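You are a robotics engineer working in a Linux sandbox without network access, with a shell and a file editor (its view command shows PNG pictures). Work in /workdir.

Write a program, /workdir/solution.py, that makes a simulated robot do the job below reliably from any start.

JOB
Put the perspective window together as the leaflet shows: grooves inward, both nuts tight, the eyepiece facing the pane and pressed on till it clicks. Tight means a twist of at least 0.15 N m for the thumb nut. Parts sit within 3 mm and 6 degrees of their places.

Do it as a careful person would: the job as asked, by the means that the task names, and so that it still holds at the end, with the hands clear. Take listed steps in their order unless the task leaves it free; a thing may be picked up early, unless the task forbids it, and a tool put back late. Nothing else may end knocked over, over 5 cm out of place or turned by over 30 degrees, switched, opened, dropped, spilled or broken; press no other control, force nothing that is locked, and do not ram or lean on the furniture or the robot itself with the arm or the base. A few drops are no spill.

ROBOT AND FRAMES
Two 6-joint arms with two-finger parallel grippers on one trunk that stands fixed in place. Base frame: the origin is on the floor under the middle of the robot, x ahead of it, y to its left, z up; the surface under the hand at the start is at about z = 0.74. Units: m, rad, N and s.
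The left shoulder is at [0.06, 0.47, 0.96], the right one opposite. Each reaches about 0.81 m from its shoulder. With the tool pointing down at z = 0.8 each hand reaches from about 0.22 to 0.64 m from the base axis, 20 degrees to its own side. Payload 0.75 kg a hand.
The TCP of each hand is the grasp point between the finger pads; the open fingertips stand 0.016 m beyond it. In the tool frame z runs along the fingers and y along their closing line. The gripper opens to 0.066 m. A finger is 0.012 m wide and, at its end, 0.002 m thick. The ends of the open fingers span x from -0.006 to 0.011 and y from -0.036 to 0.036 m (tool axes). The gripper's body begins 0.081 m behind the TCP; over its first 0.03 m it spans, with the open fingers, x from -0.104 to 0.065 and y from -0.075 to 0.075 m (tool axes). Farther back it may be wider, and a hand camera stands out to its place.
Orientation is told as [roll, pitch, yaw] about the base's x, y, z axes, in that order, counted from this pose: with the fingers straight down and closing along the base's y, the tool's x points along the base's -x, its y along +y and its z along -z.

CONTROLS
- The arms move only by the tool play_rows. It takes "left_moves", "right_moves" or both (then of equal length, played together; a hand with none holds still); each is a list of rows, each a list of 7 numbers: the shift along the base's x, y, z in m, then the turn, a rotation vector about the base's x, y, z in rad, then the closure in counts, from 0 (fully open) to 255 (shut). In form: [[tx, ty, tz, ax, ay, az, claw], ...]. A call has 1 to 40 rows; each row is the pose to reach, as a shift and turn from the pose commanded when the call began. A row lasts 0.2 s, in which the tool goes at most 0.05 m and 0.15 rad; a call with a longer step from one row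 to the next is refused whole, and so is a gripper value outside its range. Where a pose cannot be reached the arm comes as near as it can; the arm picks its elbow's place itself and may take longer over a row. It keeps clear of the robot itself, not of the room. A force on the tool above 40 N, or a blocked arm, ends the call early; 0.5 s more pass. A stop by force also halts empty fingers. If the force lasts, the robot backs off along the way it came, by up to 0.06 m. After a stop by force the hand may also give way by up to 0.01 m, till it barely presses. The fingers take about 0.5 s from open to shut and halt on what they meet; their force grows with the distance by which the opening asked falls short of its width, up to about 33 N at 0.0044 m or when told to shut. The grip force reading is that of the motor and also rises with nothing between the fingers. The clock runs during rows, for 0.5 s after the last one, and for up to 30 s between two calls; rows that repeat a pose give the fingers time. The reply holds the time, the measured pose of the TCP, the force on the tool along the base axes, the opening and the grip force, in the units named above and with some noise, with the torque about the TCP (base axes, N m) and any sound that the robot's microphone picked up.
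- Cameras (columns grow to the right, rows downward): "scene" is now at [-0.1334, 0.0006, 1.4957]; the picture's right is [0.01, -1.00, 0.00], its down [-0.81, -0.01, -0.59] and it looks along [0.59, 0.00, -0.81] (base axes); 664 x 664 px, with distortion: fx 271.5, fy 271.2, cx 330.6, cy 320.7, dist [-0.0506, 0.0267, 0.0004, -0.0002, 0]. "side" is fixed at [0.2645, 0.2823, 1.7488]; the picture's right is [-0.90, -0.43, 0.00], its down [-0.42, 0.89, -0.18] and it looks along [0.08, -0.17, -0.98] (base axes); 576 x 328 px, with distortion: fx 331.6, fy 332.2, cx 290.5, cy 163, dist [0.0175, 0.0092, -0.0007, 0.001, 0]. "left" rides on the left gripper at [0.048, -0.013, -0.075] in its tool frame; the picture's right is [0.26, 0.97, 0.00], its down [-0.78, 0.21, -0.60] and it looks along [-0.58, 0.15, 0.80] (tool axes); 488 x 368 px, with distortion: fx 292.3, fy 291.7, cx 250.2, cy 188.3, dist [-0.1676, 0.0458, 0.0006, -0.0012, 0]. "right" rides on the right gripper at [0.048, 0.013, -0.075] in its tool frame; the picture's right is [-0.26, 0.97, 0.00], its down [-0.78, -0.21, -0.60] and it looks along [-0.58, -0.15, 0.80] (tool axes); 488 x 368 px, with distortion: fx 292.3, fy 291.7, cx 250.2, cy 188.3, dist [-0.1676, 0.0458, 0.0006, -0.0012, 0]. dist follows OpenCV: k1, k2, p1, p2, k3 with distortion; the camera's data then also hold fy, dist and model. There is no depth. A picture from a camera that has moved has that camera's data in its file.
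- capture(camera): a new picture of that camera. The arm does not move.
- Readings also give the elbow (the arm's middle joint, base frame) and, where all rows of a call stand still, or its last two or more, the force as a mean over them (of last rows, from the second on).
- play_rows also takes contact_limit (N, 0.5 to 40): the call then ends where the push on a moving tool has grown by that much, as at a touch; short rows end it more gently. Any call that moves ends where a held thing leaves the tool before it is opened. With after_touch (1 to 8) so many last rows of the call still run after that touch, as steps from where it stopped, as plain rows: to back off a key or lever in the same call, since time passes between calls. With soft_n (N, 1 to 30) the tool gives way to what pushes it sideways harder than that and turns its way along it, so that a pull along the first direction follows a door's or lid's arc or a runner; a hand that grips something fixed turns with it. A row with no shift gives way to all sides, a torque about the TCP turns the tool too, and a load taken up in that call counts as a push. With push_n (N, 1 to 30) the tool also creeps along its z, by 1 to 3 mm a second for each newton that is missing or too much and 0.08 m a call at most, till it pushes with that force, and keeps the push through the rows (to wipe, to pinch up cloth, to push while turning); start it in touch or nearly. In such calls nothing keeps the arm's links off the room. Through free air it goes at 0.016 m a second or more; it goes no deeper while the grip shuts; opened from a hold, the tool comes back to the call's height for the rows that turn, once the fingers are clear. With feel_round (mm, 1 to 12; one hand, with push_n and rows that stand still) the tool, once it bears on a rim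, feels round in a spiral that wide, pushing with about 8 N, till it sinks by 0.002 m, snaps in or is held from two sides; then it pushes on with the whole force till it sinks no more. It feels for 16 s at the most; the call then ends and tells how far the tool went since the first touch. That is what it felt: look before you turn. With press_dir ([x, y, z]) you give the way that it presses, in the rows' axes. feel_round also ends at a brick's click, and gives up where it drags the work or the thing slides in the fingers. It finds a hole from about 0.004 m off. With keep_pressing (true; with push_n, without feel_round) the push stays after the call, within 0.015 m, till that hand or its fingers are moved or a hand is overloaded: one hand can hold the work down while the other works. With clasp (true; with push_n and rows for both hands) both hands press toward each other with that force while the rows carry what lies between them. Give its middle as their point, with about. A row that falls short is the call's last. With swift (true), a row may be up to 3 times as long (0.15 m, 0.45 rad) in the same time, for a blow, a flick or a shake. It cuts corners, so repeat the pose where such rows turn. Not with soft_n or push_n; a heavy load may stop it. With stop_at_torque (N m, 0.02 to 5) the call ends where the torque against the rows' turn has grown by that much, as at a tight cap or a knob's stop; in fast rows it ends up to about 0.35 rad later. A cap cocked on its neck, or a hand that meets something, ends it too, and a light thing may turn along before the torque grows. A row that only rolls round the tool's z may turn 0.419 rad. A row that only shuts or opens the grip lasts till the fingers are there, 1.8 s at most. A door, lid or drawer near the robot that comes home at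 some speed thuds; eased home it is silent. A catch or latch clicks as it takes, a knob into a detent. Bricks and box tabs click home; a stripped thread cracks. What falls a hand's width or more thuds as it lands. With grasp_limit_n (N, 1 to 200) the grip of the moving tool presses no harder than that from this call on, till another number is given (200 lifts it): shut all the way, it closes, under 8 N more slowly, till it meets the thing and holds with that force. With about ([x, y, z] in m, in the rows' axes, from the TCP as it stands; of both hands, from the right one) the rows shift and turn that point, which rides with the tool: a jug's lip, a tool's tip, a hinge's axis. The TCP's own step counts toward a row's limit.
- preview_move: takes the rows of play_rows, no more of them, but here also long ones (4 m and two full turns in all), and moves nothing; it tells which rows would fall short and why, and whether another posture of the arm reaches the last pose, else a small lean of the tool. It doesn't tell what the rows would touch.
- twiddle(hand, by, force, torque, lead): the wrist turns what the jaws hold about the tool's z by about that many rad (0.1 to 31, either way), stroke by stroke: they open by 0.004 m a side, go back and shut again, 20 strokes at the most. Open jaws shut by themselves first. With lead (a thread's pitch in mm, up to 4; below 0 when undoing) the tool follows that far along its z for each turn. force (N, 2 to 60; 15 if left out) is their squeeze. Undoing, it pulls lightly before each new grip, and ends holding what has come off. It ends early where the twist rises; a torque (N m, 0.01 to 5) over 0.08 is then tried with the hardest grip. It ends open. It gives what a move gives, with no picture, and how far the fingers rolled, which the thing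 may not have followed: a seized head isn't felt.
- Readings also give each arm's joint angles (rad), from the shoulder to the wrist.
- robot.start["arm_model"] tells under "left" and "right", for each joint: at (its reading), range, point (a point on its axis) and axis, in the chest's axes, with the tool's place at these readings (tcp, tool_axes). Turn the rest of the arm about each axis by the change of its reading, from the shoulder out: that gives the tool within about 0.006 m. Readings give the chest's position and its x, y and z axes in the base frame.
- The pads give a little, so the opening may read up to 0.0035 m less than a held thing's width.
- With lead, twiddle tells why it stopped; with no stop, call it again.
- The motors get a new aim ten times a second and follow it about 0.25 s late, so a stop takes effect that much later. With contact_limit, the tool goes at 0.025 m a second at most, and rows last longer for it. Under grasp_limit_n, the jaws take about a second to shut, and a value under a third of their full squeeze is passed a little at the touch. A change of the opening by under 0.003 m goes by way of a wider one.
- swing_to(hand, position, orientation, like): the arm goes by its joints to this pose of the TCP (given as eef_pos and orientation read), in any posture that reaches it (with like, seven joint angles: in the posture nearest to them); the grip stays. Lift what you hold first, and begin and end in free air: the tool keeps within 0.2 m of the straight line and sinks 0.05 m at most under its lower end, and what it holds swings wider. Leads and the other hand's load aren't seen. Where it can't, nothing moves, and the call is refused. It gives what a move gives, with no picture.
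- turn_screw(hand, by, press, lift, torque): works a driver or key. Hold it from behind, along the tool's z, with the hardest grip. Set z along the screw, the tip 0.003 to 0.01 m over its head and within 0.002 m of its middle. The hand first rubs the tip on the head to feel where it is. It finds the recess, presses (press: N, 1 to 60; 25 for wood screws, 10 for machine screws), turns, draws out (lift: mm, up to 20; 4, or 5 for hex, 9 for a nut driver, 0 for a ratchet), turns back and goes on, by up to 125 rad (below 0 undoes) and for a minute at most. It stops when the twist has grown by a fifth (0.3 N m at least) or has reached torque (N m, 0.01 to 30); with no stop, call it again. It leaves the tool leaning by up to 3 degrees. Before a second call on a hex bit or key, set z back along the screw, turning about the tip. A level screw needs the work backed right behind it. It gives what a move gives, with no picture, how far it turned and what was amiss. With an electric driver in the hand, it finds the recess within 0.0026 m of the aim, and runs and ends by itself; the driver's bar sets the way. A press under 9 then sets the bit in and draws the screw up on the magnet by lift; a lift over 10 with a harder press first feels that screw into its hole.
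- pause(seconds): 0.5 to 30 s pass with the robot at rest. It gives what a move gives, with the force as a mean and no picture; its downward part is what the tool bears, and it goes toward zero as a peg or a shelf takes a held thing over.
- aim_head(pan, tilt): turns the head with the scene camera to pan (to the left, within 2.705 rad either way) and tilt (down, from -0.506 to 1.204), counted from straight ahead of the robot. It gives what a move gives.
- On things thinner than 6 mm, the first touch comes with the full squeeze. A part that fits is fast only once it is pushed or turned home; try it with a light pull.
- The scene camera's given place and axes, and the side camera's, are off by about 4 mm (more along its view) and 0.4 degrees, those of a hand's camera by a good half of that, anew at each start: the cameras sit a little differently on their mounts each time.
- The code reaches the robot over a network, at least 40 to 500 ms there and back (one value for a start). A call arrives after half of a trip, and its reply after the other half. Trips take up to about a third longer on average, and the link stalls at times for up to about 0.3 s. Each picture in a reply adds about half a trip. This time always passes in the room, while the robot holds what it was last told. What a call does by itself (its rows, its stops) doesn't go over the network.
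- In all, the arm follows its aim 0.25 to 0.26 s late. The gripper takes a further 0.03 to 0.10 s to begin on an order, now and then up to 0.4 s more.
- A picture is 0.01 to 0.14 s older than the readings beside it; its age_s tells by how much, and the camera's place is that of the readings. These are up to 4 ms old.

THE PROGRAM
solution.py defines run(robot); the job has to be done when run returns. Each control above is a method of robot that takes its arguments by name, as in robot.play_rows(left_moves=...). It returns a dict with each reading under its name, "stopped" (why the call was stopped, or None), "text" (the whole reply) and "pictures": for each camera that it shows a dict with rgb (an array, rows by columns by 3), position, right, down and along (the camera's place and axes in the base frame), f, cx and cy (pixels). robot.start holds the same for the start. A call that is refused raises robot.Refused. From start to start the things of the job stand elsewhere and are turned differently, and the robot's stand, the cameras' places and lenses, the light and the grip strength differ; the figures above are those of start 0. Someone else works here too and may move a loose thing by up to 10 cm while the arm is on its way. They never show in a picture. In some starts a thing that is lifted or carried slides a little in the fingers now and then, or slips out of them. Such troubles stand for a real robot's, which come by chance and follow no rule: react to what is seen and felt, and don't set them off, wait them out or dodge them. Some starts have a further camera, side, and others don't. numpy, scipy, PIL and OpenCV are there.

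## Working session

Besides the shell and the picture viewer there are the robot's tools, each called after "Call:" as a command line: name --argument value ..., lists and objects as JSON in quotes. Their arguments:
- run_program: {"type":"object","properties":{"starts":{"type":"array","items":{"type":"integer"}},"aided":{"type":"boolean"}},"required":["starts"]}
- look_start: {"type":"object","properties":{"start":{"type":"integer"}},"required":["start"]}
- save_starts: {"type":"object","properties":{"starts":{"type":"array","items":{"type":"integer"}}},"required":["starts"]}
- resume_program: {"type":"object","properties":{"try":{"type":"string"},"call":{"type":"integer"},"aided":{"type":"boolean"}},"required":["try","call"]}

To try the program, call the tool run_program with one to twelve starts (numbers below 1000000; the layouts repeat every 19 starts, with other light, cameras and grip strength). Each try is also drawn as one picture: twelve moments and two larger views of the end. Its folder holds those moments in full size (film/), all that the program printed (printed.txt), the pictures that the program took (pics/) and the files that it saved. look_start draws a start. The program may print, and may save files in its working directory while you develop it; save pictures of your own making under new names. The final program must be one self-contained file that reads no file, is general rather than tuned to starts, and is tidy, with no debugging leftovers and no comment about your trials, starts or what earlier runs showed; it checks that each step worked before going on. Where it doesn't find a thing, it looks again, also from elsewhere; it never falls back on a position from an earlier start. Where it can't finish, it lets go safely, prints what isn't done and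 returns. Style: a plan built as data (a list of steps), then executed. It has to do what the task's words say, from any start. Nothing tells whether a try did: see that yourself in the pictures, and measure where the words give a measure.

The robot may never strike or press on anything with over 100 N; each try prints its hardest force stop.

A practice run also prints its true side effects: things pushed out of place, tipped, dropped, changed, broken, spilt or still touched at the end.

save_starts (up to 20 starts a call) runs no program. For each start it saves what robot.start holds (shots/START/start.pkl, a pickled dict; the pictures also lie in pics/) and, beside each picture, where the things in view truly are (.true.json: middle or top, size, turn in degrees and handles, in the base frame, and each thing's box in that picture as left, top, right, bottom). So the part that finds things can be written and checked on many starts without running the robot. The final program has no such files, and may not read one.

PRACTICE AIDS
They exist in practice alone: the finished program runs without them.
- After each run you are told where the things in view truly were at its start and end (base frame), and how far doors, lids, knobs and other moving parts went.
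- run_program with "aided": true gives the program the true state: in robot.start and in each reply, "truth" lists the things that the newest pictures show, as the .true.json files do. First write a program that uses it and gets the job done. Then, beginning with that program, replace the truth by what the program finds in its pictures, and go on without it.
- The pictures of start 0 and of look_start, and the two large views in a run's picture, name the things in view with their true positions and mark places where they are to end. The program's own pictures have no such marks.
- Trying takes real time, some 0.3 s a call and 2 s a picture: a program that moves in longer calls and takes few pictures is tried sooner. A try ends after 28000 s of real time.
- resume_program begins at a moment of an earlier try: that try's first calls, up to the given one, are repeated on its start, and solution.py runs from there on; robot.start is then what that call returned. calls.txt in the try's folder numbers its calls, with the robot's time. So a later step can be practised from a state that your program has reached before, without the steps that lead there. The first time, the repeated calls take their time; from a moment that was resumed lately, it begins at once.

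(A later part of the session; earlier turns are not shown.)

```bash
cd /workdir; cat src/06_world.py src/05_view.py; cat dev/full.py dev/build.sh dev/clean.sh dev/pics.py
```

```text
# ---------------------------------------------------------------- what is known

SMALL = 0.02
SIDE_ROOM = 0.62  # a wall may stand this near to either side
JOINT_ERROR = np.array([0.018, 0.012, 0.016, 0.035, 0.04, 0.045])
JOINT_DRIFT = np.array([0.0004, 0.0006, 0.0008, 0.001, 0.001, 0.001])  # as the arm moves by one rad


class Thing:
    """A part or fixture. It rides on its parent: None (the room), a hand's name or another thing."""

    def __init__(self, name):
        self.name, self.kind = name, name.rstrip(' 12')
        self.shape = SHAPES[self.kind]
        self.core = self.shape.core(80)
        self.small = norm(self.core[:, :2]).max() < SMALL and self.kind != 'upright'
        self.parent, self.anchor, self.found = None, np.eye(4), False
        self.vague = False  # found by its colour, with its turn still unknown


class World:
    """Kalman filter over joint offsets, camera mounts and the poses of things."""

    def __init__(self, things):
        self.things = {name: Thing(name) for name in things}
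        keys = ['left', 'right', 'left lens', 'right lens', 'scene lens', 'shake', *self.things]
        self.slot = {key: slice(6 * i, 6 * i + 6) for i, key in enumerate(keys)}
        self.x, self.cov = np.zeros(6 * len(keys)), np.zeros((6 * len(keys),) * 2)
        self.readings, self.widths, self.mounts = {}, {}, {}
        for side in SIDES:
            self.forget(side, JOINT_ERROR)
            self.forget(side + ' lens', (0.0018, 0.0018, 0.003, 0.004, 0.004, 0.004))
        self.forget('scene lens', (0.004, 0.004, 0.008, 0.007, 0.007, 0.007))

    def forget(self, key, sigma):
        s = self.slot[key]
        self.x[s] = self.cov[s, :] = self.cov[:, s] = 0
        self.loosen(key, sigma)

    def loosen(self, key, sigma):
        s = self.slot[key]
        self.cov[s, s] += np.diag(np.square(sigma))

    def unsettle(self, name, about, sigma):
        """A thing may have shifted and turned by sigma, in the axes and about the origin of a pose in the room."""
        s, lever = self.slot[name], adjoint(inv(self.where(name)) @ about)
        self.cov[s, s] += lever @ np.diag(np.square(sigma)) @ lever.T

    def offsets(self, side):
        return self.x[self.slot[side]]

    def frame(self, key):
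        """Pose of a hand or thing in the room, and its twist per unit of each unknown."""
        if key is None:
            return np.eye(4), np.zeros((6, len(self.x)))
        if key in SIDES:
            q = self.readings[key] + self.offsets(key)
            jac = np.zeros((6, len(self.x)))
            jac[:, self.slot[key]] = joint_twists(key, q)
            return forward(key, q), jac
        thing = self.things[key]
        return self.extend(*self.frame(thing.parent), thing.anchor, key)

    def extend(self, m, jac, anchor, key):
        m = m @ anchor @ nudge(self.x[self.slot[key]])
        jac[:, self.slot[key]] += adjoint(m)
        return m, jac

    def root(self, name):
        parent = self.things[name].parent
        return self.root(parent) if parent in self.things else name

    def known(self):
        return [t for t in self.things.values() if self.things[self.root(t.name)].found]

    def unfound(self):
        return [t.name for t in self.things.values() if t.parent is None and not t.found]

    def missing(self):
        """The things that are not found but needed, which an emptied holder is not."""
        laden = {t.parent for t in self.things.values()}
        return [name for name in self.unfound() if name in laden or not name.endswith(('holder', 'rest'))]

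    def lose(self, name):
        self.things[name].parent, self.things[name].found = None, False

    def where(self, key):
        return self.frame(key)[0]

    def eye(self, view):
        if view.camera in SIDES:
            lens = self.extend(*self.frame(view.camera), self.mounts[view.camera], view.camera + ' lens')
        else:
            lens = self.extend(*self.frame(None), view.given, 'scene lens')
        return self.extend(*lens, np.eye(4), 'shake')

    def mount(self, side):
        return self.mounts[side] @ nudge(self.x[self.slot[side + ' lens']])

    @staticmethod
    def relative(a, b):
        return inv(a[0]) @ b[0], adjoint(inv(b[0])) @ (b[1] - a[1])

    def doubt(self, a, b):
        """Standard deviations of b's pose relative to a, in b's axes."""
        jac = self.relative(self.frame(a), self.frame(b))[1]
        return np.sqrt(np.diag(jac @ self.cov @ jac.T))

    def put(self, name, parent, m, sigma):
        """Starts afresh with a thing at pose m on its parent."""
        thing = self.things[name]
        thing.parent, thing.anchor, thing.found = parent, m, True
        self.forget(name, sigma)

    def hand_over(self, name, parent):
        """The thing stays where it is but rides on another parent from now on."""
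        m, jac = self.relative(self.frame(parent), self.frame(name))
        s, change = self.slot[name], np.eye(len(self.x))
        change[s] = jac
        self.cov = change @ self.cov @ change.T
        self.things[name].parent, self.things[name].anchor, self.x[s] = parent, m, 0

    def fuse(self, model, measured, info, pull=0.0):
        """Takes in a measured relative pose; model() gives the predicted one and its rates."""
        before = self.x.copy()
        for _ in range(3):
            m, jac = model()
            gain = self.cov @ jac.T @ np.linalg.inv(np.eye(6) + info @ jac @ self.cov @ jac.T)
            self.x = before + gain @ (pull + info @ (between(m, measured) + jac @ (self.x - before)))
        self.cov = self.cov - gain @ info @ jac @ self.cov
        self.cov = (self.cov + self.cov.T) / 2

    def constrain(self, parent, name, m, sigma):
        """Takes in that a thing lies at m from its parent, as far as sigma says."""
        self.fuse(lambda: self.relative(self.frame(parent), self.frame(name)), m, np.diag(1 / np.square(sigma)))

    def blockers(self, view, but=None, things=True):
        back = inv(self.eye(view)[0])
        found = [(t.shape, back @ self.where(t.name), -0.0002) for t in self.known() if things and t.name != but]
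        for side in SIDES:
            tool = back @ self.where(side)
            found += [(shape, tool @ m, 0.001) for shape, m in hand_shapes(self.widths[side], side != view.camera)]
        return found

    def in_sight(self, view):
        """For each known thing, the share of it that a picture shows past the hands."""
        back, hands = inv(self.eye(view)[0]), self.blockers(view, things=False)
        return {t: view.shows(apply(back @ self.where(t.name), t.core), hands).mean() for t in self.known() if t.kind != 'leaflet'}

    def match(self, view, name, turn=np.eye(4)):
        m, jac = self.relative(self.eye(view), self.frame(name))
        jac = adjoint(inv(turn)) @ jac
        cov = jac @ self.cov @ jac.T + np.diag([1e-9] * 3 + [1e-7] * 3)
        return view.locate(self.things[name].shape, m @ turn, cov, self.blockers(view, name))

    def turn(self, name, turn):
        """Takes a thing's frame to be turned, and keeps what is known about its place."""
        thing, s, change = self.things[name], self.slot[name], np.eye(len(self.x))
        thing.anchor, self.x[s], change[s, s] = thing.anchor @ nudge(self.x[s]) @ turn, 0, adjoint(inv(turn))
        self.cov = change @ self.cov @ change.T

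    def accept(self, view, name, found):
        self.fuse(lambda: self.relative(self.eye(view), self.frame(name)), found['pose'], found['info'], found['pull'])

    def foresee(self, view, q, name, against):
        """The variances of a thing's pose against another after a picture from the posture q."""
        side, now = view.camera, self.readings[view.camera]
        wanted = self.relative(self.frame(against), self.frame(name))[1]
        self.readings[side], cov, keys = q - self.offsets(side), self.cov.copy(), {name, against} & set(self.things)
        for key in keys:
            cov[self.slot[key], self.slot[key]] += np.diag([0.002] * 3 + [0.02] * 3) ** 2
        for key in keys:
            m, jac = self.relative(self.eye(view), self.frame(key))
            points, normals = view.outline(self.things[key].shape, m, self.blockers(view, key), 3)
            if len(points) > 10:
                rows = np.einsum('ni,nij->nj', normals[:, :2], view.rates(m, points)[1])
                info = rows.T @ rows / (0.25 + len(rows) / 120)
                cov = cov - cov @ jac.T @ np.linalg.solve(np.eye(6) + info @ jac @ cov @ jac.T, info @ jac @ cov)
        self.readings[side] = now
        return np.diag(wanted @ cov @ wanted.T)

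    def new_picture(self):
        self.forget('shake', (0.0002, 0.0002, 0.0003, 0.001, 0.001, 0.0007))
        for name in self.things:
            self.loosen(name, (0.0001, 0.0001, 0.00003, 0.0003, 0.0003, 0.001))

    # Room to move

    def carried(self, side):
        return [t for t in self.things.values() if t.parent == side]

    def body(self, side, postures, width, load=()):
        """Centres (posture, ball, xyz) and radii of the balls that fill an arm and its load."""
        elbow, wrist, tool, _ = chain(side, postures)
        balls = np.vstack([hand_balls(width)] + [np.c_[points, 0 * points[:, 0]] for points in load])
        hand = apply_each(tool, balls[:, :3])
        fore = np.linspace(wrist, elbow, 7, axis=1)
        return np.hstack([hand, fore]), np.r_[balls[:, 3], np.full(7, 0.045)]

    def load(self, side):
        back = inv(self.where(side))
        return [apply(back @ self.where(t.name), t.shape.skin()) for t in self.carried(side)]

    def obstacles(self, ignore=()):
        things = [t for t in self.known() if t.name not in ignore and t.parent not in SIDES]
        return [(TRUNK, np.eye(4))] + [(t.shape, self.where(t.name)) for t in things]

    def clearance(self, side, postures, width=None, load=None, obstacles=None, other=None):
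        """For each posture, the least gap between the arm with its load and anything else.

        `other` holds the postures of the other arm to keep away from; its present one if left out.
        """
        width = self.widths[side] if width is None else width
        centres, radii = self.body(side, np.reshape(postures, (-1, 6)), width, self.load(side) if load is None else load)
        gaps = np.minimum(centres[..., 2] - TABLE, SIDE_ROOM - abs(centres[..., 1]))
        low, high = centres.min((0, 1)), centres.max((0, 1))
        for shape, m in self.obstacles() if obstacles is None else obstacles:
            if norm(np.maximum(low - m[:3, 3], m[:3, 3] - high).clip(0)) < np.abs(shape.boxes).max() * 1.8 + 0.08:
                gaps = np.minimum(gaps, shape.distance(apply(inv(m), centres)))
        gaps = (gaps - radii).min(1)
        mate = MATE[side]
        for q in [self.readings[mate] + self.offsets(mate)] if other is None else other:
            theirs, sizes = self.body(mate, [q], self.widths[mate], self.load(mate))
            apart = cdist(centres.reshape(-1, 3), theirs[0]) - sizes
            gaps = np.minimum(gaps, (apart.min(1).reshape(len(centres), -1) - radii).min(1) - 0.02)
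        return gaps


# ---------------------------------------------------------------- pictures

def merit(found):
    return found['fit'] - 0.004 * found['surprise']


def recognised(found):
    return bool(found) and found['fit'] > 0.45 and found['surprise'] < 30 and found['count'] > 25


class View:
    """One picture with its lens; `m` is always a thing's pose in the camera's frame."""

    def __init__(self, camera, picture):
        self.camera, self.rgb = camera, np.asarray(picture['rgb'])
        self.focal = np.array([picture['f'], picture.get('fy', picture['f'])])
        self.centre = np.array([picture['cx'], picture['cy']])
        self.dist = np.array(picture.get('dist', np.zeros(5)), float)
        axes = np.array([picture[k] for k in ('right', 'down', 'along')], float).T
        self.given = pose(picture['position'], Rotation.from_matrix(axes).as_matrix())
        self.size = np.array(self.rgb.shape[1::-1])
        mix = np.array([[0.33, 0.34, 0.33], [1.1, -1.1, 0], [0.3, 0.3, -0.6]], np.float32)
        tones = cv2.GaussianBlur(self.rgb.astype(np.float32) @ mix.T, (0, 0), 0.7)
        self.slopes = cv2.Scharr(tones, -1, 1, 0) / 32, cv2.Scharr(tones, -1, 0, 1) / 32

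    def pixels(self, points):
        depth = np.maximum(points[..., 2], 1e-3)
        x, y = points[..., 0] / depth, points[..., 1] / depth
        r2 = np.minimum(x * x + y * y, 4)
        k1, k2, p1, p2 = self.dist[:4]
        scale = 1 + r2 * (k1 + k2 * r2) + 2 * (p2 * x + p1 * y)
        return np.stack([(x * scale + p2 * r2) * self.focal[0] + self.centre[0],
                         (y * scale + p1 * r2) * self.focal[1] + self.centre[1]], -1)

    def shows(self, points, blockers=()):
        """Which points, in the camera's frame, lie in the picture and are not covered."""
        uv = self.pixels(points)
        ok = (points[:, 2] > 0.02) & (uv > 3).all(1) & (uv < self.size - 4).all(1)
        for shape, m, grow in blockers:
            back = inv(m)
            ok[ok] = ~shape.hides(apply(back, points[ok]), back[:3, 3], grow)
        return ok

    def outline(self, shape, m, blockers, every=1):
        """The edge points in sight; for each its normal in the picture, and 1 or -1 if that points to the dark."""
        marks = shape.edges(inv(m)[:3, 3])[::every]
        itself = [] if shape.bars else [(shape, m, -0.0002)]
        marks = marks[self.shows(apply(m, marks[:, :3]), [*itself, *blockers])]
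        points = marks[:, :3]
        uv = self.pixels(apply(m, points))
        run, darker = (self.pixels(apply(m, points + way * 1e-4)) - uv for way in (marks[:, 3:6], marks[:, 6:]))
        normals = run[:, ::-1] * [-1, 1] / (norm(run)[:, None] + 1e-12)
        return points, np.c_[normals, np.sign(np.sum(normals * darker, 1))]

    def rates(self, m, points):
        """How the points move in the picture per unit of shift and turn of their thing."""
        uv = self.pixels(apply(m, points))
        return uv, np.stack([self.pixels(apply(m @ nudge(e), points)) - uv for e in np.eye(6) * 1e-5], -1) / 1e-5

    def contrast(self, uv, normals):
        """Strength of an edge across each normal, at several pixels for each."""
        gx, gy = (cv2.remap(g, uv.astype(np.float32), None, cv2.INTER_LINEAR) for g in self.slopes)
        nx, ny, dark = normals.astype(np.float32).T[:, :, None, None]
        across = gx * nx + gy * ny
        return np.maximum(norm(across) - 0.7 * norm(gy * nx - gx * ny), 0) * ((across * dark)[..., 0] <= 0)

    def nearest_edges(self, uv, normals, reach):
        steps = np.arange(-int(2 * reach) - 2, int(2 * reach) + 3) * 0.5
        g = self.contrast(uv[:, None] + steps[:, None] * normals[:, None, :2], normals)
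        inner = g[:, 1:-1]
        strength = np.where((inner >= g[:, :-2]) & (inner > g[:, 2:]), inner ** 2 / (inner ** 2 + 16), 0)
        i, j = np.arange(len(g)), (strength * np.exp(-(steps[1:-1] / reach) ** 2)).argmax(1)
        a, b, c = g[i, j], g[i, j + 1], g[i, j + 2]
        return steps[j + 1] + 0.25 * np.clip((a - c) / np.minimum(a - 2 * b + c, -1e-6), -1, 1), strength[i, j]

    def refine(self, shape, m, expected, trust, blockers, reaches):
        """Draws the model onto the nearest edges. Gives the pose, its information and the share that fits."""
        for reach in reaches:
            points, normals = self.outline(shape, m, blockers)
            if len(points) < 12:
                return None
            uv, rates = self.rates(m, points)
            jac = np.einsum('ni,nij->nj', normals[:, :2], rates)
            offset, strength = self.nearest_edges(uv, normals, reach)
            prior, step = between(expected, m), np.zeros(6)
            for _ in range(3):
                weight = strength / (1 + ((offset - jac @ step) / (0.35 * reach)) ** 2) ** 2
                weight *= 1 / (0.25 + weight.sum() / 250)
                info = jac.T @ (jac * weight[:, None])
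                step = np.linalg.solve(info + trust, jac.T @ (weight * offset) - trust @ prior)
            m = m @ nudge(step)
        miss = offset - jac @ step
        return {'pose': m, 'info': info, 'pull': jac.T @ (weight * miss), 'count': len(miss),
                'fit': float(np.mean(strength * (abs(miss) < 0.9)))}

    def locate(self, shape, expected, cov, blockers):
        """The best match of a shape among the poses that the covariance allows."""
        points, normals = self.outline(shape, expected, blockers)
        if len(points) < 12:
            return None
        trust = np.linalg.inv(cov)
        some = slice(None, None, 1 + len(points) // 160)
        uv, rates = self.rates(expected, points[some])
        root = np.linalg.cholesky(cov)
        _, spread, modes = np.linalg.svd((rates @ root).reshape(-1, 6) / np.sqrt(len(uv)), full_matrices=False)
        starts = [expected]
        if spread[0] > 1.0:
            modes = modes[spread > 0.6]
            rng = np.random.default_rng(0)
            draws = rng.normal(0, 1.25, (int(np.clip(np.prod(np.maximum(2.5 * spread, 1)) * 12, 60, 4000)), len(modes)))
            shifts = rates @ root @ modes.T

            def rating(draws):
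                g = self.contrast(uv[:, None] + (shifts @ draws.T).transpose(0, 2, 1), normals[some])
                return (g / (g + 5)).mean(0) - 0.004 * np.sum(draws ** 2, 1)

            for _ in range(2):
                best = draws[np.argsort(-rating(draws))[:30]]
                draws = np.repeat(best, 20, 0)
                draws = np.vstack([best, draws + rng.normal(0, 1, draws.shape) * 1.2 / spread[:len(modes)].clip(2)])
            picks = []
            for draw in draws[np.argsort(-rating(draws))[:150]]:
                if len(picks) < 3 and all(norm((draw - p) * spread[:len(modes)]) > 2.5 for p in picks):
                    picks.append(draw)
            starts = [expected @ nudge(root @ modes.T @ p) for p in picks]
        found = [self.refine(shape, m, expected, trust, blockers, (3, 2.5, 2, 1.5, 1.5)) for m in starts]
        found = [f for f in found if f]
        for f in found:
            off = between(expected, f['pose'])
            f['surprise'], f['spread'] = float(off @ trust @ off), spread[0]
        return max(found, key=merit, default=None)


import time as _t
def truthline(job):
    try: t=truths(job.robot.capture(camera='scene')['truth'])
    except Exception as e: return 'no truth'
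    if 'base' not in t: return 'no base'
    out=f"base {t['base'][:2,3]*1000} {np.degrees(yaw_of(t['base'])):.0f} est {between(t['base'],job.world.where('base'))[[0,1,5]]*1000}"
    for seat in list(job.fitted)[-1:]:
        k,m=SEATS[seat]; c=[between(t['base']@m,v) for n,v in t.items() if n.rstrip(' 12')==k]
        if c: d=min(c,key=lambda d:norm(d[:3])); out+=f" {seat} {d[:3]*1000} {np.degrees(d[5]):.0f}"
    return out
def run(robot):
  t0=_t.time()
  try:
    job=restore(robot,*CK[:2]) if CK else Job(Counted(robot))
    if CK:
        job.done={s for s in PLAN if s.title in getattr(job,'done',()) or not hasattr(job,'failures') and (s.seat in job.fitted or s in PLAN[:2])}; job.failures=Counter(); job.upset=getattr(job,'upset',False)
    while pending(job):
        step=pending(job)[0]; k=PLAN.index(step)
        if job.failures[step]>=ATTEMPTS or k>STOP: break
        d,f=job.done,job.failures; job.done,job.failures={s.title for s in d},None; checkpoint(job,str(k)); job.done,job.failures=d,f
        attempt(job,step); print('**',step.title,step in job.done,truthline(job),f'real {_t.time()-t0:.0f} cpu {_t.process_time():.0f}')
    print('not done' if pending(job) else 'The perspective window is done',k,'t',job.reply['t'])
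    if pending(job) and STOP==99: let_go(job)
  finally: savelog()
STOP=99; ATTEMPTS=5
#!/bin/bash
# build.sh script [checkpoint file]  -> solution.py (dev build)
cd /workdir; cat src/*.py dev/aid.py $1 > solution.py
python - "$2" <<'P' >> solution.py
import sys,zlib,base64,re
f=sys.argv[1]
print('CK=',repr((base64.b85encode(zlib.compress(open(f,'rb').read())),int(re.search(r'ck_(\d+)_',f)[1]),re.search(r'ck_\d+_(.*)\.pkl',f)[1])) if f else None)
P
python -c "import solution"
#!/bin/bash
# final build
cd /workdir; cat src/*.py | grep -v '# dev$' | python -c "import sys; print(sys.stdin.read().rstrip())" > solution.py; python -c "import solution" && wc -l solution.py
import sys,cv2,glob,numpy as np,os
run,cols,sc=sys.argv[1],int(sys.argv[2]),float(sys.argv[3]); ims=[]
for n in sys.argv[4:]:
    f=glob.glob(f'/workdir/runs/{run}/pics/{int(n):03d}_*.png')[0]; im=cv2.imread(f)
    if 'scene' in f: im=cv2.resize(im[200:440,170:490],(488,368))
    else: im=np.ascontiguousarray(im[::-1,::-1])
    im=cv2.resize(im,None,fx=sc,fy=sc); cv2.putText(im,os.path.basename(f)[:-4],(3,14),0,.5,(0,255,255),1); ims.append(im)
while len(ims)%cols: ims.append(0*ims[0])
cv2.imwrite('/tmp/m.png',np.vstack([np.hstack(ims[i:i+cols]) for i in range(0,len(ims),cols)]))
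```

```bash
cd /workdir; sed -n 105,150p runs/051_start235/calls.txt | tr '\n' ';'; ls runs/051_start235/pics | grep png | sed -n 40,90p | tr '\n' ' '; cat src/04_parts.py | sed -n 1,113p
```

```text
105 266.0 s play_rows;106 267.5 s play_rows;107 269.1 s play_rows;108 273.8 s play_rows;109 274.2 s capture;110 278.2 s play_rows;111 283.8 s play_rows;112 284.1 s capture;113 289.7 s play_rows;114 289.9 s capture;115 292.8 s play_rows;116 295.3 s play_rows;117 297.8 s play_rows;118 299.4 s play_rows;119 302.6 s play_rows;120 302.8 s capture;121 310.4 s play_rows;122 310.7 s capture;123 316.8 s play_rows;124 317.1 s capture;125 319.8 s play_rows;126 322.3 s play_rows;127 323.3 s swing_to;128 325.9 s play_rows;129 328.4 s play_rows;130 331.0 s play_rows;131 333.5 s play_rows;132 333.8 s capture;133 334.5 s capture;134 338.8 s play_rows;135 339.8 s swing_to;136 340.8 s swing_to;137 341.8 s swing_to;138 346.4 s play_rows;139 351.0 s play_rows;140 357.8 s play_rows;141 358.1 s capture;142 365.4 s play_rows;143 365.7 s capture;144 368.2 s play_rows;145 368.5 s capture;146 373.3 s play_rows;147 378.1 s play_rows;148 378.4 s capture;149 386.4 s play_rows;150 386.7 s capture;154_left.png 163_right.png 164_left.png 173_scene.png 175_left.png 177_left.png 181_right.png 183_left.png 191_right.png 192_left.png 196_right.png 197_left.png 204_right.png 205_left.png 207_right.png 208_left.png 210_right.png 211_left.png 218_left.png 221_right.png 223_right.png 229_right.png 231_right.png 233_left.png 241_right.png 242_left.png 246_right.png 247_left.png 255_right.png 256_left.png 258_right.png 263_right.png 264_left.png 271_right.png 272_left.png 284_right.png 285_left.png 288_right.png 293_right.png 294_left.png 302_right.png 303_left.png 306_right.png 310_right.png 311_left.png 314_right.png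 315_left.png 317_right.png 325_right.png 326_left.png 328_right.png BASE_TOP, MORTISE_X, MORTISE_Y, SIGHT_Y = 0.022, 0.076, 0.048, -0.052
TENON, UPRIGHT_TOP, STUD_TOP, STUD_X = 0.014, 0.134, 0.155, -0.003
STUD_SPREAD = MORTISE_X - STUD_X
PANE_HEIGHT, RAIL_THICK, NUT_HEIGHT, POST_TOP = 0.119, 0.010, 0.014, 0.048


def base_shape():
    s = Shape().box(span(0.105), span(0.078), (0, BASE_TOP))
    s.rect(span(0.008), span(0.040), BASE_TOP + 0.0002, dark=-1)
    s.rect(span(0.00525), span(0.00525, SIGHT_Y), BASE_TOP, 0.0015, 1)
    for x in span(MORTISE_X):
        s.rect(span(0.00675, x), span(0.00675, MORTISE_Y), BASE_TOP, 0.0015, 1)
    return s


def upright_shape():
    """The groove is in the face toward +x."""
    s = Shape().block(span(0.01), span(0.01), (TENON, UPRIGHT_TOP)).box(span(0.0065), span(0.0065), (0, TENON), 0.002)
    s.rect(span(0.01), span(0.01), TENON, 0.002)
    top = ((0.01, 0.004), (0.01, 0.01), (-0.01, 0.01), (-0.01, -0.01), (0.01, -0.01), (0.01, -0.004), (0.003, -0.004), (0.003, 0.004))
    s.loop([(x, y, UPRIGHT_TOP) for x, y in top], 0.0015)
    for sign in (1, -1):
        s.line((0.01, sign * 0.0023, TENON), (0.01, sign * 0.0023, UPRIGHT_TOP - 0.008), darker=(0, -sign, 0))
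        for x in span(0.01):
            s.line((x, sign * 0.01, TENON), (x, sign * 0.01, UPRIGHT_TOP))
    return s.rod((STUD_X, 0, UPRIGHT_TOP), 0.0029, STUD_TOP - UPRIGHT_TOP, count=10, rims=(1,))


def pane_shape():
    s = Shape(0.006).box(span(0.0725), span(0.002), (0, PANE_HEIGHT))
    for k in range(-3, 4):
        s.bar((0.02 * k, 0, 0.001), (0.02 * k, 0, PANE_HEIGHT - 0.001), (0.0006, 0.0021, 0))
    for z in PANE_HEIGHT / 2 + 0.02 * np.arange(-2, 3):
        s.bar((-0.07, 0, z), (0.07, 0, z), (0, 0.0021, 0.0006))
    return s


def rail_shape():
    s = Shape().box(span(0.092), span(0.01), (0, RAIL_THICK), 0.0025)
    for x in span(MORTISE_X - STUD_X):
        s.ring((x, 0, RAIL_THICK), 0.00375, count=14, dark=1)
    return s


def rest_shape():
    s = Shape().box(span(0.07), span(0.022), (0, 0.004))
    for x in span(0.05):
        s.box(span(0.005, x), span(0.022), (0.004, 0.014))
    return s


def post_shape():
    s = Shape(0.0015).box(span(0.008), span(0.008), (TENON, POST_TOP)).box(span(0.005), span(0.005), (0, TENON))
    return s.rod((0, 0, POST_TOP), 0.004, 0.009, count=16)


def eyepiece_shape():
    """The disc faces along y."""
    return Shape().rod((0, 0, 0), 0.009, 0.013, count=30).rod((0, -0.003, 0.026), 0.014, 0.006, axis=1, count=44)


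def nut_shape():
    s = Shape().rod((0, 0, 0.004), 0.0125, NUT_HEIGHT - 0.004, count=44).block(span(0.006), span(0.006), (0, 0.004))
    return s.ring((0, 0, NUT_HEIGHT), 0.003, count=14, dark=1)


def leaflet_shape():
    """A board that leans back from its foot toward +y."""
    s = Shape()
    for k in range(9):
        s.block(span(0.21), (0.015 * k, 0.015 * k + 0.02), (0.03 * k, 0.03 * k + 0.03))
    return s


SHAPES = {'leaflet': leaflet_shape(), 'base': base_shape(), 'upright': upright_shape(), 'pane': pane_shape(), 'rail': rail_shape(),
          'nut': nut_shape(), 'post': post_shape(), 'eyepiece': eyepiece_shape(), 'rail rest': rest_shape(),
          'upright holder': Shape().box(span(0.08), span(0.04), (0, 0.022)).rect(span(0.00675, 0.055), span(0.00675), 0.022, 0.0015, 1),
          'pane holder': Shape().box(span(0.085), span(0.04), (0, 0.026))}


def finger_shape(sign):
    s = Shape()
    for sections in ((((-0.0055, 0.0075), (0, 0.003), 0.0165), ((-0.021, 0.02), (0.003, 0.024), -0.036)),
                     (((-0.02, 0.023), (0.004, 0.028), -0.034), ((-0.024, 0.027), (0.007, 0.031), -0.043),
                      ((-0.024, 0.021), (0.003, 0.031), -0.072))):
        s.hull([(x, sign * y, z) for xs, ys, z in sections for x in xs for y in ys])
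    return s


FINGERS = {sign: finger_shape(sign) for sign in (1, -1)}
PALM = (Shape().block(span(0.024), span(0.079), (-0.098, -0.072)).block((-0.11, -0.02), span(0.032), (-0.14, -0.088))
        .block(span(0.03), span(0.03), (-0.23, -0.098)).block((0.02, 0.06), span(0.026), (-0.096, -0.074)))
TRUNK = Shape().block((-0.3, 0.182), span(0.6), (0.78, 0.832))
for middle in span(0.47):
    TRUNK.block(span(0.085, 0.06), span(0.085, middle), (0.832, 0.93))


def hand_shapes(width, whole):
    """What of a hand can cover things in a picture, with poses in the tool's frame."""
    return [(shape, pose((0, sign * width / 2, 0))) for sign, shape in FINGERS.items()] + [(PALM, np.eye(4))] * whole


def hand_balls(width):
    """Balls that fill a hand: rows of centre and radius in the tool's frame."""
    balls = [(x, y, -0.085, 0.017) for x in span(0.012) for y in np.linspace(-0.066, 0.066, 7)]
    balls += [(0.048, y, -0.085, 0.015) for y in span(0.013)] + [(-0.082, y, -0.11, 0.028) for y in span(0.012)]
    balls += [(-0.045, 0, -0.122, 0.03), (0, 0, -0.122, 0.032), (0, 0, -0.16, 0.036)]
    for z, half, thick in ((0.015, 0.007, 0.003), (0.007, 0.007, 0.006), (-0.002, 0.008, 0.009), (-0.014, 0.01, 0.014),
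                           (-0.028, 0.013, 0.022), (-0.043, 0.014, 0.03), (-0.06, 0.011, 0.03)):
        balls += [(x, y, z, thick / 2) for x in span(half, 0.002) for y in span((width + thick) / 2)]
    return np.array(balls)
```

```bash
cd /workdir; ls runs/051_start235/pics | grep png | sed -n 18,41p | tr '\n' ' '; python dev/pics.py 051_start235 3 1 112 114 120 122 124 132 133 141 143
```

```text
068_left.png 069_right.png 072_left.png 074_right.png 084_left.png 085_right.png 093_right.png 097_right.png 100_left.png 103_left.png 110_left.png 112_left.png 114_right.png 120_left.png 121_right.png 128_left.png 129_right.png 136_right.png 140_right.png 142_right.png 149_right.png 151_right.png 154_left.png 163_right.png Traceback (most recent call last):
  File "/workdir/dev/pics.py", line 4, in <module>
    f=glob.glob(f'/workdir/runs/{run}/pics/{int(n):03d}_*.png')[0]; im=cv2.imread(f)
      ~~~~~~~~~~~~~~~~~~~~~~~~~~~~~~~~~~~~~~~~~~~~~~~~~~~~~~~~~^^^
IndexError: list index out of range
```

```bash
cd /workdir; python dev/pics.py 051_start235 3 1 136 140 142 149 151 154 163 164 173
```

```text
(no output)
```

View /tmp/m.png

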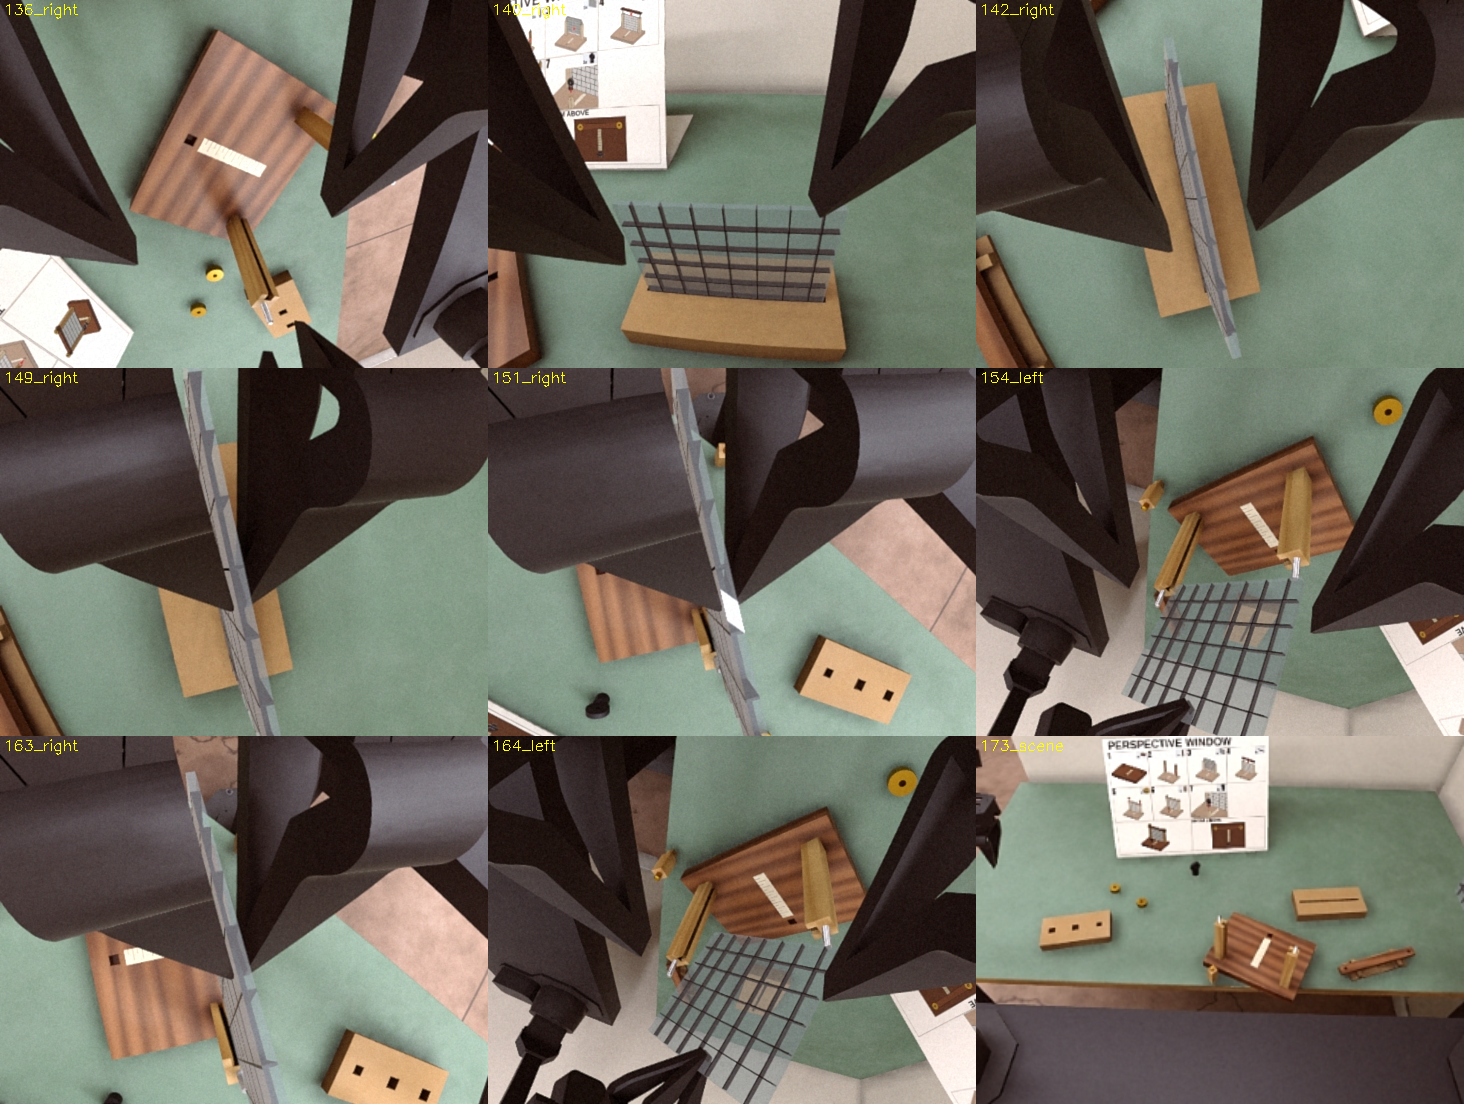

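```bash
cd /workdir; cat dev/aid.py; cat dev/off.py; cat dev/see.py; cat dev/slides.py; ls runs/044_start171 runs/052_start235; cat runs/052_start235/printed.txt | head -20; cat runs/053_start235/printed.txt | head -20
```

```text
import pickle,builtins
_dbg=[]
def print(*a):
    if not _dbg: _dbg.append(open('debug.txt','w'))
    builtins.print(*a,file=_dbg[0],flush=True)
    s=' '.join(map(str,a))
    if s.startswith(tuple(p.title+':' for p in PLAN)+('not done','The persp')): builtins.print(s[:130])
np.set_printoptions(precision=1,suppress=True,linewidth=200)
TN={'window base':'base','grooved upright':'upright','grid pane':'pane','top rail':'rail','sight post':'post','thumb nut':'nut'}
def truths(lst):
    out={}; cnt={}
    for t in sorted(lst,key=lambda t:t['centre'][1]):
        k=TN.get(t['name'],t['name'])
        if k in('upright','nut'): cnt[k]=cnt.get(k,0)+1; k=f'{k} {cnt[k]}'
        out[k]=flat(*t['centre'][:2],t['foot_top_z'][0],np.radians(t['yaw']))
    return out
def lookpose(job,side,target,dist,axes,v=-0.15):
    m=job.world.mounts[side]; d=axes@m[:3,:3]@np.array([0,v,1.]); d/=norm(d)
    return pose(np.array(target)-d*dist-axes@m[:3,3],axes)
import copy
LOG=[]
_take=Job.take_in; _match=World.match; _call=Job.call
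def take_in(self,camera,picture):
    v=_take(self,camera,picture)
    p=dict(picture); p['rgb']=cv2.imencode('.png',np.asarray(p['rgb']))[1]
    LOG.append(dict(cam=camera,pic=p,before=state(self.world),res={},t=self.reply['t'])); return v
def state(w): return dict(x=w.x.copy(),cov=w.cov.copy(),rd=dict(w.readings),wd=dict(w.widths),mounts=dict(w.mounts),th={n:(t.parent,t.anchor.copy(),t.found) for n,t in w.things.items()})
def match(self,view,name,*a):
    f=_match(self,view,name,*a)
    if f and LOG and (name not in LOG[-1]["res"] or f["fit"]>LOG[-1]["res"][name]["fit"]): LOG[-1]["res"][name]=f
    return f
CALLS=[]
def call(self,control,**kw):
    r=_call(self,control,**kw)
    CALLS.append(dict(c=control,kw=kw,aim={s:np.copy(a.aim) for s,a in self.arms.items()},rd=dict(self.world.readings),r={k:v for k,v in r.items() if k not in('pictures','truth')}))
    if r['stopped'] or any(k in kw for k in('feel_round','push_n')) or control=='twiddle':
        print(f"   [{r['t']}] {control}",{k:v for k,v in kw.items() if 'moves' not in k and k!='press_dir'},'stopped:',r['stopped'],'|',' ; '.join(l for l in r['text'].split('\n') if not l.startswith(('left_','right_','chest','head','t:','left joints','right joints','stopped'))))
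    return r
def picture(self,camera):
    r=self.robot.capture(camera=camera); v=self.take_in(camera,r['pictures'][camera]); LOG[-1]['truth']=r.get('truth'); return v
Job.picture=picture
Job.take_in=take_in; World.match=match; Job.call=call
def savelog(): pickle.dump(LOG,open('log.pkl','wb')); pickle.dump(CALLS,open('calls.pkl','wb'))
def show(seen): return ' '.join(f"{n}:{f['fit']:.2f}/{f['surprise']:.0f}" for n,f in seen.items())
def aided_init(job):
    tr=truths(job.robot.start['truth'])
    for n in job.world.things:
        if n in tr: job.world.put(n,None,tr[n],(.001,.001,.0001,.001,.001,.01))
    for n,t in job.world.things.items():
        if t.kind in RESTS and n in tr and RESTS[t.kind] in tr: job.world.put(n,RESTS[t.kind],inv(tr[RESTS[t.kind]])@tr[n],(.001,.001,.0002,.005,.005,.01))
    return tr
def rel(job,name,seat): return between(job.world.where('base')@seat,job.world.where(name))*1000
def truerel(job,name,seat):
    t=truths(job.robot.capture(camera='scene')['truth']); k=name.rstrip(' 12')
    return min((between(t['base']@seat,m)*1000 for n,m in t.items() if n.startswith(k)),key=lambda d:norm(d[:3]))
def brief(seen,*names): return ' '.join(f"{n}:{seen[n]['fit']:.2f}/{seen[n]['surprise']:.0f}" if n in seen else n+':-' for n in names)

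class Counted:
    def __init__(self,robot,n=0): self.r=robot; self.n=n; self.start=robot.start; self.Refused=robot.Refused
    def __getattr__(self,k):
        def f(**kw):
            self.n+=1; return getattr(self.r,k)(**kw)
        return f
def checkpoint(job,tag):
    r=job.robot; job.robot=None; views=job.views; reply=job.reply; job.reply={k:v for k,v in reply.items() if k not in('pictures','truth')}
    d=dict(job.__dict__); d.pop('views'); d.pop('world'); d['arms']={s:{k:v for k,v in a.__dict__.items() if k not in('job','world')} for s,a in job.arms.items()}
    d['w']={k:v for k,v in job.world.__dict__.items() if k!='things'}; d['things']={n:{k:v for k,v in t.__dict__.items() if k!='shape'} for n,t in job.world.things.items()}
    d['lens']={s:dict(f=v.focal[0],fy=v.focal[1],cx=v.centre[0],cy=v.centre[1],dist=v.dist,size=tuple(v.size)) for s,v in views.items()}
    pickle.dump(d,open(f'ck_{r.n}_{tag.replace(" ","")}.pkl','wb')); job.robot=r; job.reply=reply; print('== checkpoint',tag,'call',r.n,'t',reply['t'])
def restore(robot,blob,n):
    import base64,zlib
    d=pickle.loads(zlib.decompress(base64.b85decode(blob))); job=Job.__new__(Job); job.world=w=World(THINGS); w.__dict__.update(d.pop('w'))
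    for k,t in d.pop('things').items(): w.things[k].__dict__.update({a:b for a,b in t.items() if a!='core'})
    arms=d.pop('arms'); lens=d.pop('lens'); job.__dict__.update(d); job.robot=Counted(robot,n); job.arms={s:Arm(job,s) for s in SIDES}
    for s in SIDES: job.arms[s].adrift=False; job.arms[s].__dict__.update(arms[s])
    job.clicks=0; job.__dict__.setdefault("proud",{s:0.006 for s in SEATS}); job.reply=robot.start; job.chance=np.random.default_rng(0)
    job.views={s:View(s,dict(l,rgb=np.zeros((l['size'][1],l['size'][0],3),np.uint8),position=(0,0,0),right=(1,0,0),down=(0,1,0),along=(0,0,1))) for s,l in lens.items()}
    return job
from solution import *
from builtins import print
def draw(job,v,names,sc=2,extra=()):
    w=job.world; im=cv2.resize(v.rgb[...,::-1],None,fx=sc,fy=sc,interpolation=cv2.INTER_CUBIC).copy(); back=inv(w.eye(v)[0])
    items=[(w.things[n].shape,back@w.where(n),w.blockers(v,n)) for n in names if w.things[n].known]+list(extra)
    for sh,m,bl in items:
        P,_=v.outline(sh,m,bl)
        for u in (v.pixels(apply(m,P))+.5)*sc-.5: cv2.circle(im,(int(round(u[0]*8)),int(round(u[1]*8))),5,(255,0,255),-1,cv2.LINE_AA,3)
    return im
def ortho(v,m,o,ex,ey,w,h,res,grid=0.01,gam=1):
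    X,Y=np.meshgrid(np.arange(-w/2,w/2+1e-9,res),np.arange(h/2,-h/2-1e-9,-res))
    uv=v.pixels(apply(m,np.array(o)+X[...,None]*np.array(ex)+Y[...,None]*np.array(ey))).astype(np.float32)
    im=cv2.remap(v.rgb[...,::-1],uv,None,cv2.INTER_CUBIC); im=(255*(im/255.)**gam).astype(np.uint8)
    if grid:
        ox,oy=np.dot(o,ex),np.dot(o,ey)
        for a in np.arange(-30,31)*grid:
            for b in np.arange(-30,31)*grid:
                u=(int(round((a-ox+w/2)/res)),int(round((h/2-b+oy)/res))); cv2.circle(im,u,2 if abs(a)<1e-9 or abs(b)<1e-9 else 1,(255,255,0),-1)
    return im
def tile(ims,cols,out='/tmp/m.png'):
    H=max(i.shape[0] for i in ims);W=max(i.shape[1] for i in ims); rows=(len(ims)+cols-1)//cols
    M=np.zeros((H*rows,W*cols,3),np.uint8)
    for k,i in enumerate(ims): M[k//cols*H:k//cols*H+i.shape[0],k%cols*W:k%cols*W+i.shape[1]]=i
    cv2.imwrite(out,M)
def replay(st,names,verbose=True,only=None):
    pics,sag,tr,start=pickle.load(open(f'runs/011_start{st}/log.pkl','rb'))
    class R: pass
    R.start=start; job=Job(R); w=job.world; out=[]
    for n in names: w.put(n,None,tr[n],(.0003,.0003,.00005,.0005,.0005,.005))
    for i,(tag,s,p,rd,wd) in enumerate(pics):
        for o in SIDES: job.read(o,forward(o,rd[o]))
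        w.widths=wd; v=job.take_in(s,p); txt=''
        if tag=='pane' and 'pane holder' in names and pics[i-1][0]=='pane':
            w.loosen('pane holder',(.008,.008,0,0,0,.04))
        for n in names:
            f=w.match(v,n)
            if f:
                txt+=f" | {n} n{f['count']} {f['fit']:.2f} s{f['surprise']:.0f}"
                if f['fit']>0.5 and f['surprise']<40: w.accept(v,n,f)
        if verbose: print(i,tag,txt)
        out.append((v,w.eye(v)[0],{n:w.where(n) for n in list(names)+list(SIDES)},dict(wd)))
    return job,out,tr
import pickle,sys
from solution import *
from builtins import print
from dev.off import tile,ortho
def loadlog(run): return pickle.load(open(f'/workdir/runs/{run}/log.pkl','rb'))
def view(e):
    p=dict(e['pic']); p['rgb']=cv2.imdecode(p['rgb'],1); return View(e['cam'],p)
def overlay(e,names=None,sc=2,crop=None,rot=False,dots=True,pad=25):
    v=view(e); im=cv2.resize(v.rgb[...,::-1],None,fx=sc,fy=sc,interpolation=cv2.INTER_CUBIC).copy(); box=None
    for n,f in e['res'].items():
        if names and n not in names: continue
        P,_=v.outline(SHAPES[n.rstrip(' 12')],f['pose'],()); U=(v.pixels(apply(f['pose'],P))+.5)*sc-.5
        if n==crop and len(U): box=(U.min(0)-pad*sc).clip(0).astype(int),(U.max(0)+pad*sc).astype(int)
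        for u in U[::2] if dots else (): cv2.circle(im,(int(round(u[0]*8)),int(round(u[1]*8))),6,(255,0,255) if f['fit']>.45 else (0,0,255),-1,cv2.LINE_AA,3)
    if box is not None: im=im[box[0][1]:box[1][1],box[0][0]:box[1][0]]
    return np.ascontiguousarray(im[::-1,::-1]) if rot else im
if __name__=='__main__':
    L=loadlog(sys.argv[1])
    if len(sys.argv)==2:
        for i,e in enumerate(L): print(i,e['t'],e['cam'],' '.join(f"{n}:{f['fit']:.2f}/{f['surprise']:.0f}" for n,f in e['res'].items() if f['count']>25))
    else:
        ims=[overlay(L[int(i)],sc=float(sys.argv[3]),rot=L[int(i)]['cam'] in SIDES) for i in sys.argv[4:]]
        for im,i in zip(ims,sys.argv[4:]): cv2.putText(im,f"{i} {L[int(i)]['cam']} {L[int(i)]['t']}",(3,14),0,.5,(0,255,255),1)
        tile(ims,int(sys.argv[2]))
from dev.see import *
import sys
np.set_printoptions(precision=0,suppress=True,linewidth=200)
CZ={'upright':.0775,'pane':.0595,'rail':.005,'nut':.007,'post':.029,'eyepiece':.02}
for run in sys.argv[1:]:
    L=loadlog(run); out=[]; last=None
    for i,e in enumerate(L):
        s=e['before']; names=list(s['th']); held=[(n,p,a) for n,(p,a,*_) in s['th'].items() if p in SIDES]
        if not held: last=None
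        for n,p,a in held:
            if e.get('truth'):
                k=6+names.index(n); kind=n.rstrip(' 12'); tool=forward(p,s['rd'][p]+s['x'][6*SIDES.index(p):][:6])
                m=tool@a@nudge(s['x'][6*k:6*k+6])
                c=[t for t in e['truth'] if TN.get(t['name'],t['name'])==kind]
                if not c: continue
                t=min(c,key=lambda t:norm(np.array(t['centre'])-m[:3,3]))
                d=apply(inv(tool),t['centre'])*1000; d0=apply(inv(tool),apply(m,(0,0,CZ[kind])))*1000
                if norm(d-d0)>45: continue
                if last is None or last[0]!=n: out.append([n,d,[]]); 
                out[-1][2].append(round(float(d[2]-out[-1][1][2]))); last=(n,d)
    print(run,'; '.join(f"{n} {z[-1]}"+(f"{z}" if max(map(abs,z))>3 else '') for n,d,z in out))
runs/044_start171:
calls.pkl
calls.txt
ck_120_3.pkl
ck_156_4.pkl
ck_16_1.pkl
ck_204_4.pkl
ck_270_4.pkl
ck_2_0.pkl
ck_320_5.pkl
ck_439_6.pkl
ck_465_7.pkl
ck_547_8.pkl
ck_570_9.pkl
ck_672_10.pkl
ck_731_11.pkl
ck_766_12.pkl
ck_81_2.pkl
debug.txt
film
film.png
log.pkl
pics
printed.txt
solution.py

runs/052_start235:
calls.txt
film
film.png
pics
printed.txt
solution.py
{'left_eef_pos': [0.3837, 0.2311, 0.9725], 'left_orientation': [0.281, 1.431, 2.068], 'left_width': 0.066, 'right_eef_pos': [0.3991, 0.0746, 1.0115], 'right_orientation': [0.028, 0.67, -2.224], 'right_width': 0.003}
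window base [0.439, 0.044, 0.751] 49.0 0 [0.74, 0.762]
grooved upright [0.354, 0.018, 0.825] 49.0 0 [0.748, 0.903]
grooved upright [0.453, 0.133, 0.826] -131.0 0 [0.748, 0.903]
grid pane [0.407, 0.082, 0.952] 49.0 9 [0.882, 1.022]
window base [0.439, 0.044, 0.751] 49.0 0 [0.74, 0.762]
grooved upright [0.354, 0.018, 0.825] 49.0 0 [0.748, 0.903]
grooved upright [0.453, 0.133, 0.826] -131.0 0 [0.748, 0.903]
grid pane [0.407, 0.082, 0.952] 49.0 9 [0.882, 1.022]
{'left_eef_pos': [0.3831, 0.2317, 0.9705], 'left_orientation': [0.326, 1.426, 2.116], 'left_width': 0.066, 'right_eef_pos': [0.3993, 0.0748, 0.9955], 'right_orientation': [0.03, 0.574, -2.215], 'right_width': 0.003}
window base [0.439, 0.044, 0.751] 49.0 0 [0.74, 0.762]
grooved upright [0.354, 0.018, 0.825] 49.0 0 [0.748, 0.903]
grooved upright [0.458, 0.139, 0.826] -131.0 7 [0.748, 0.904]
grid pane [0.414, 0.09, 0.937] 49.0 21 [0.855, 1.019]
window base [0.439, 0.044, 0.751] 49.0 0 [0.74, 0.762]
grooved upright [0.354, 0.018, 0.825] 49.0 0 [0.748, 0.903]
grooved upright [0.458, 0.139, 0.826] -131.0 7 [0.748, 0.904]
grid pane [0.414, 0.09, 0.937] 49.0 21 [0.855, 1.019]
```

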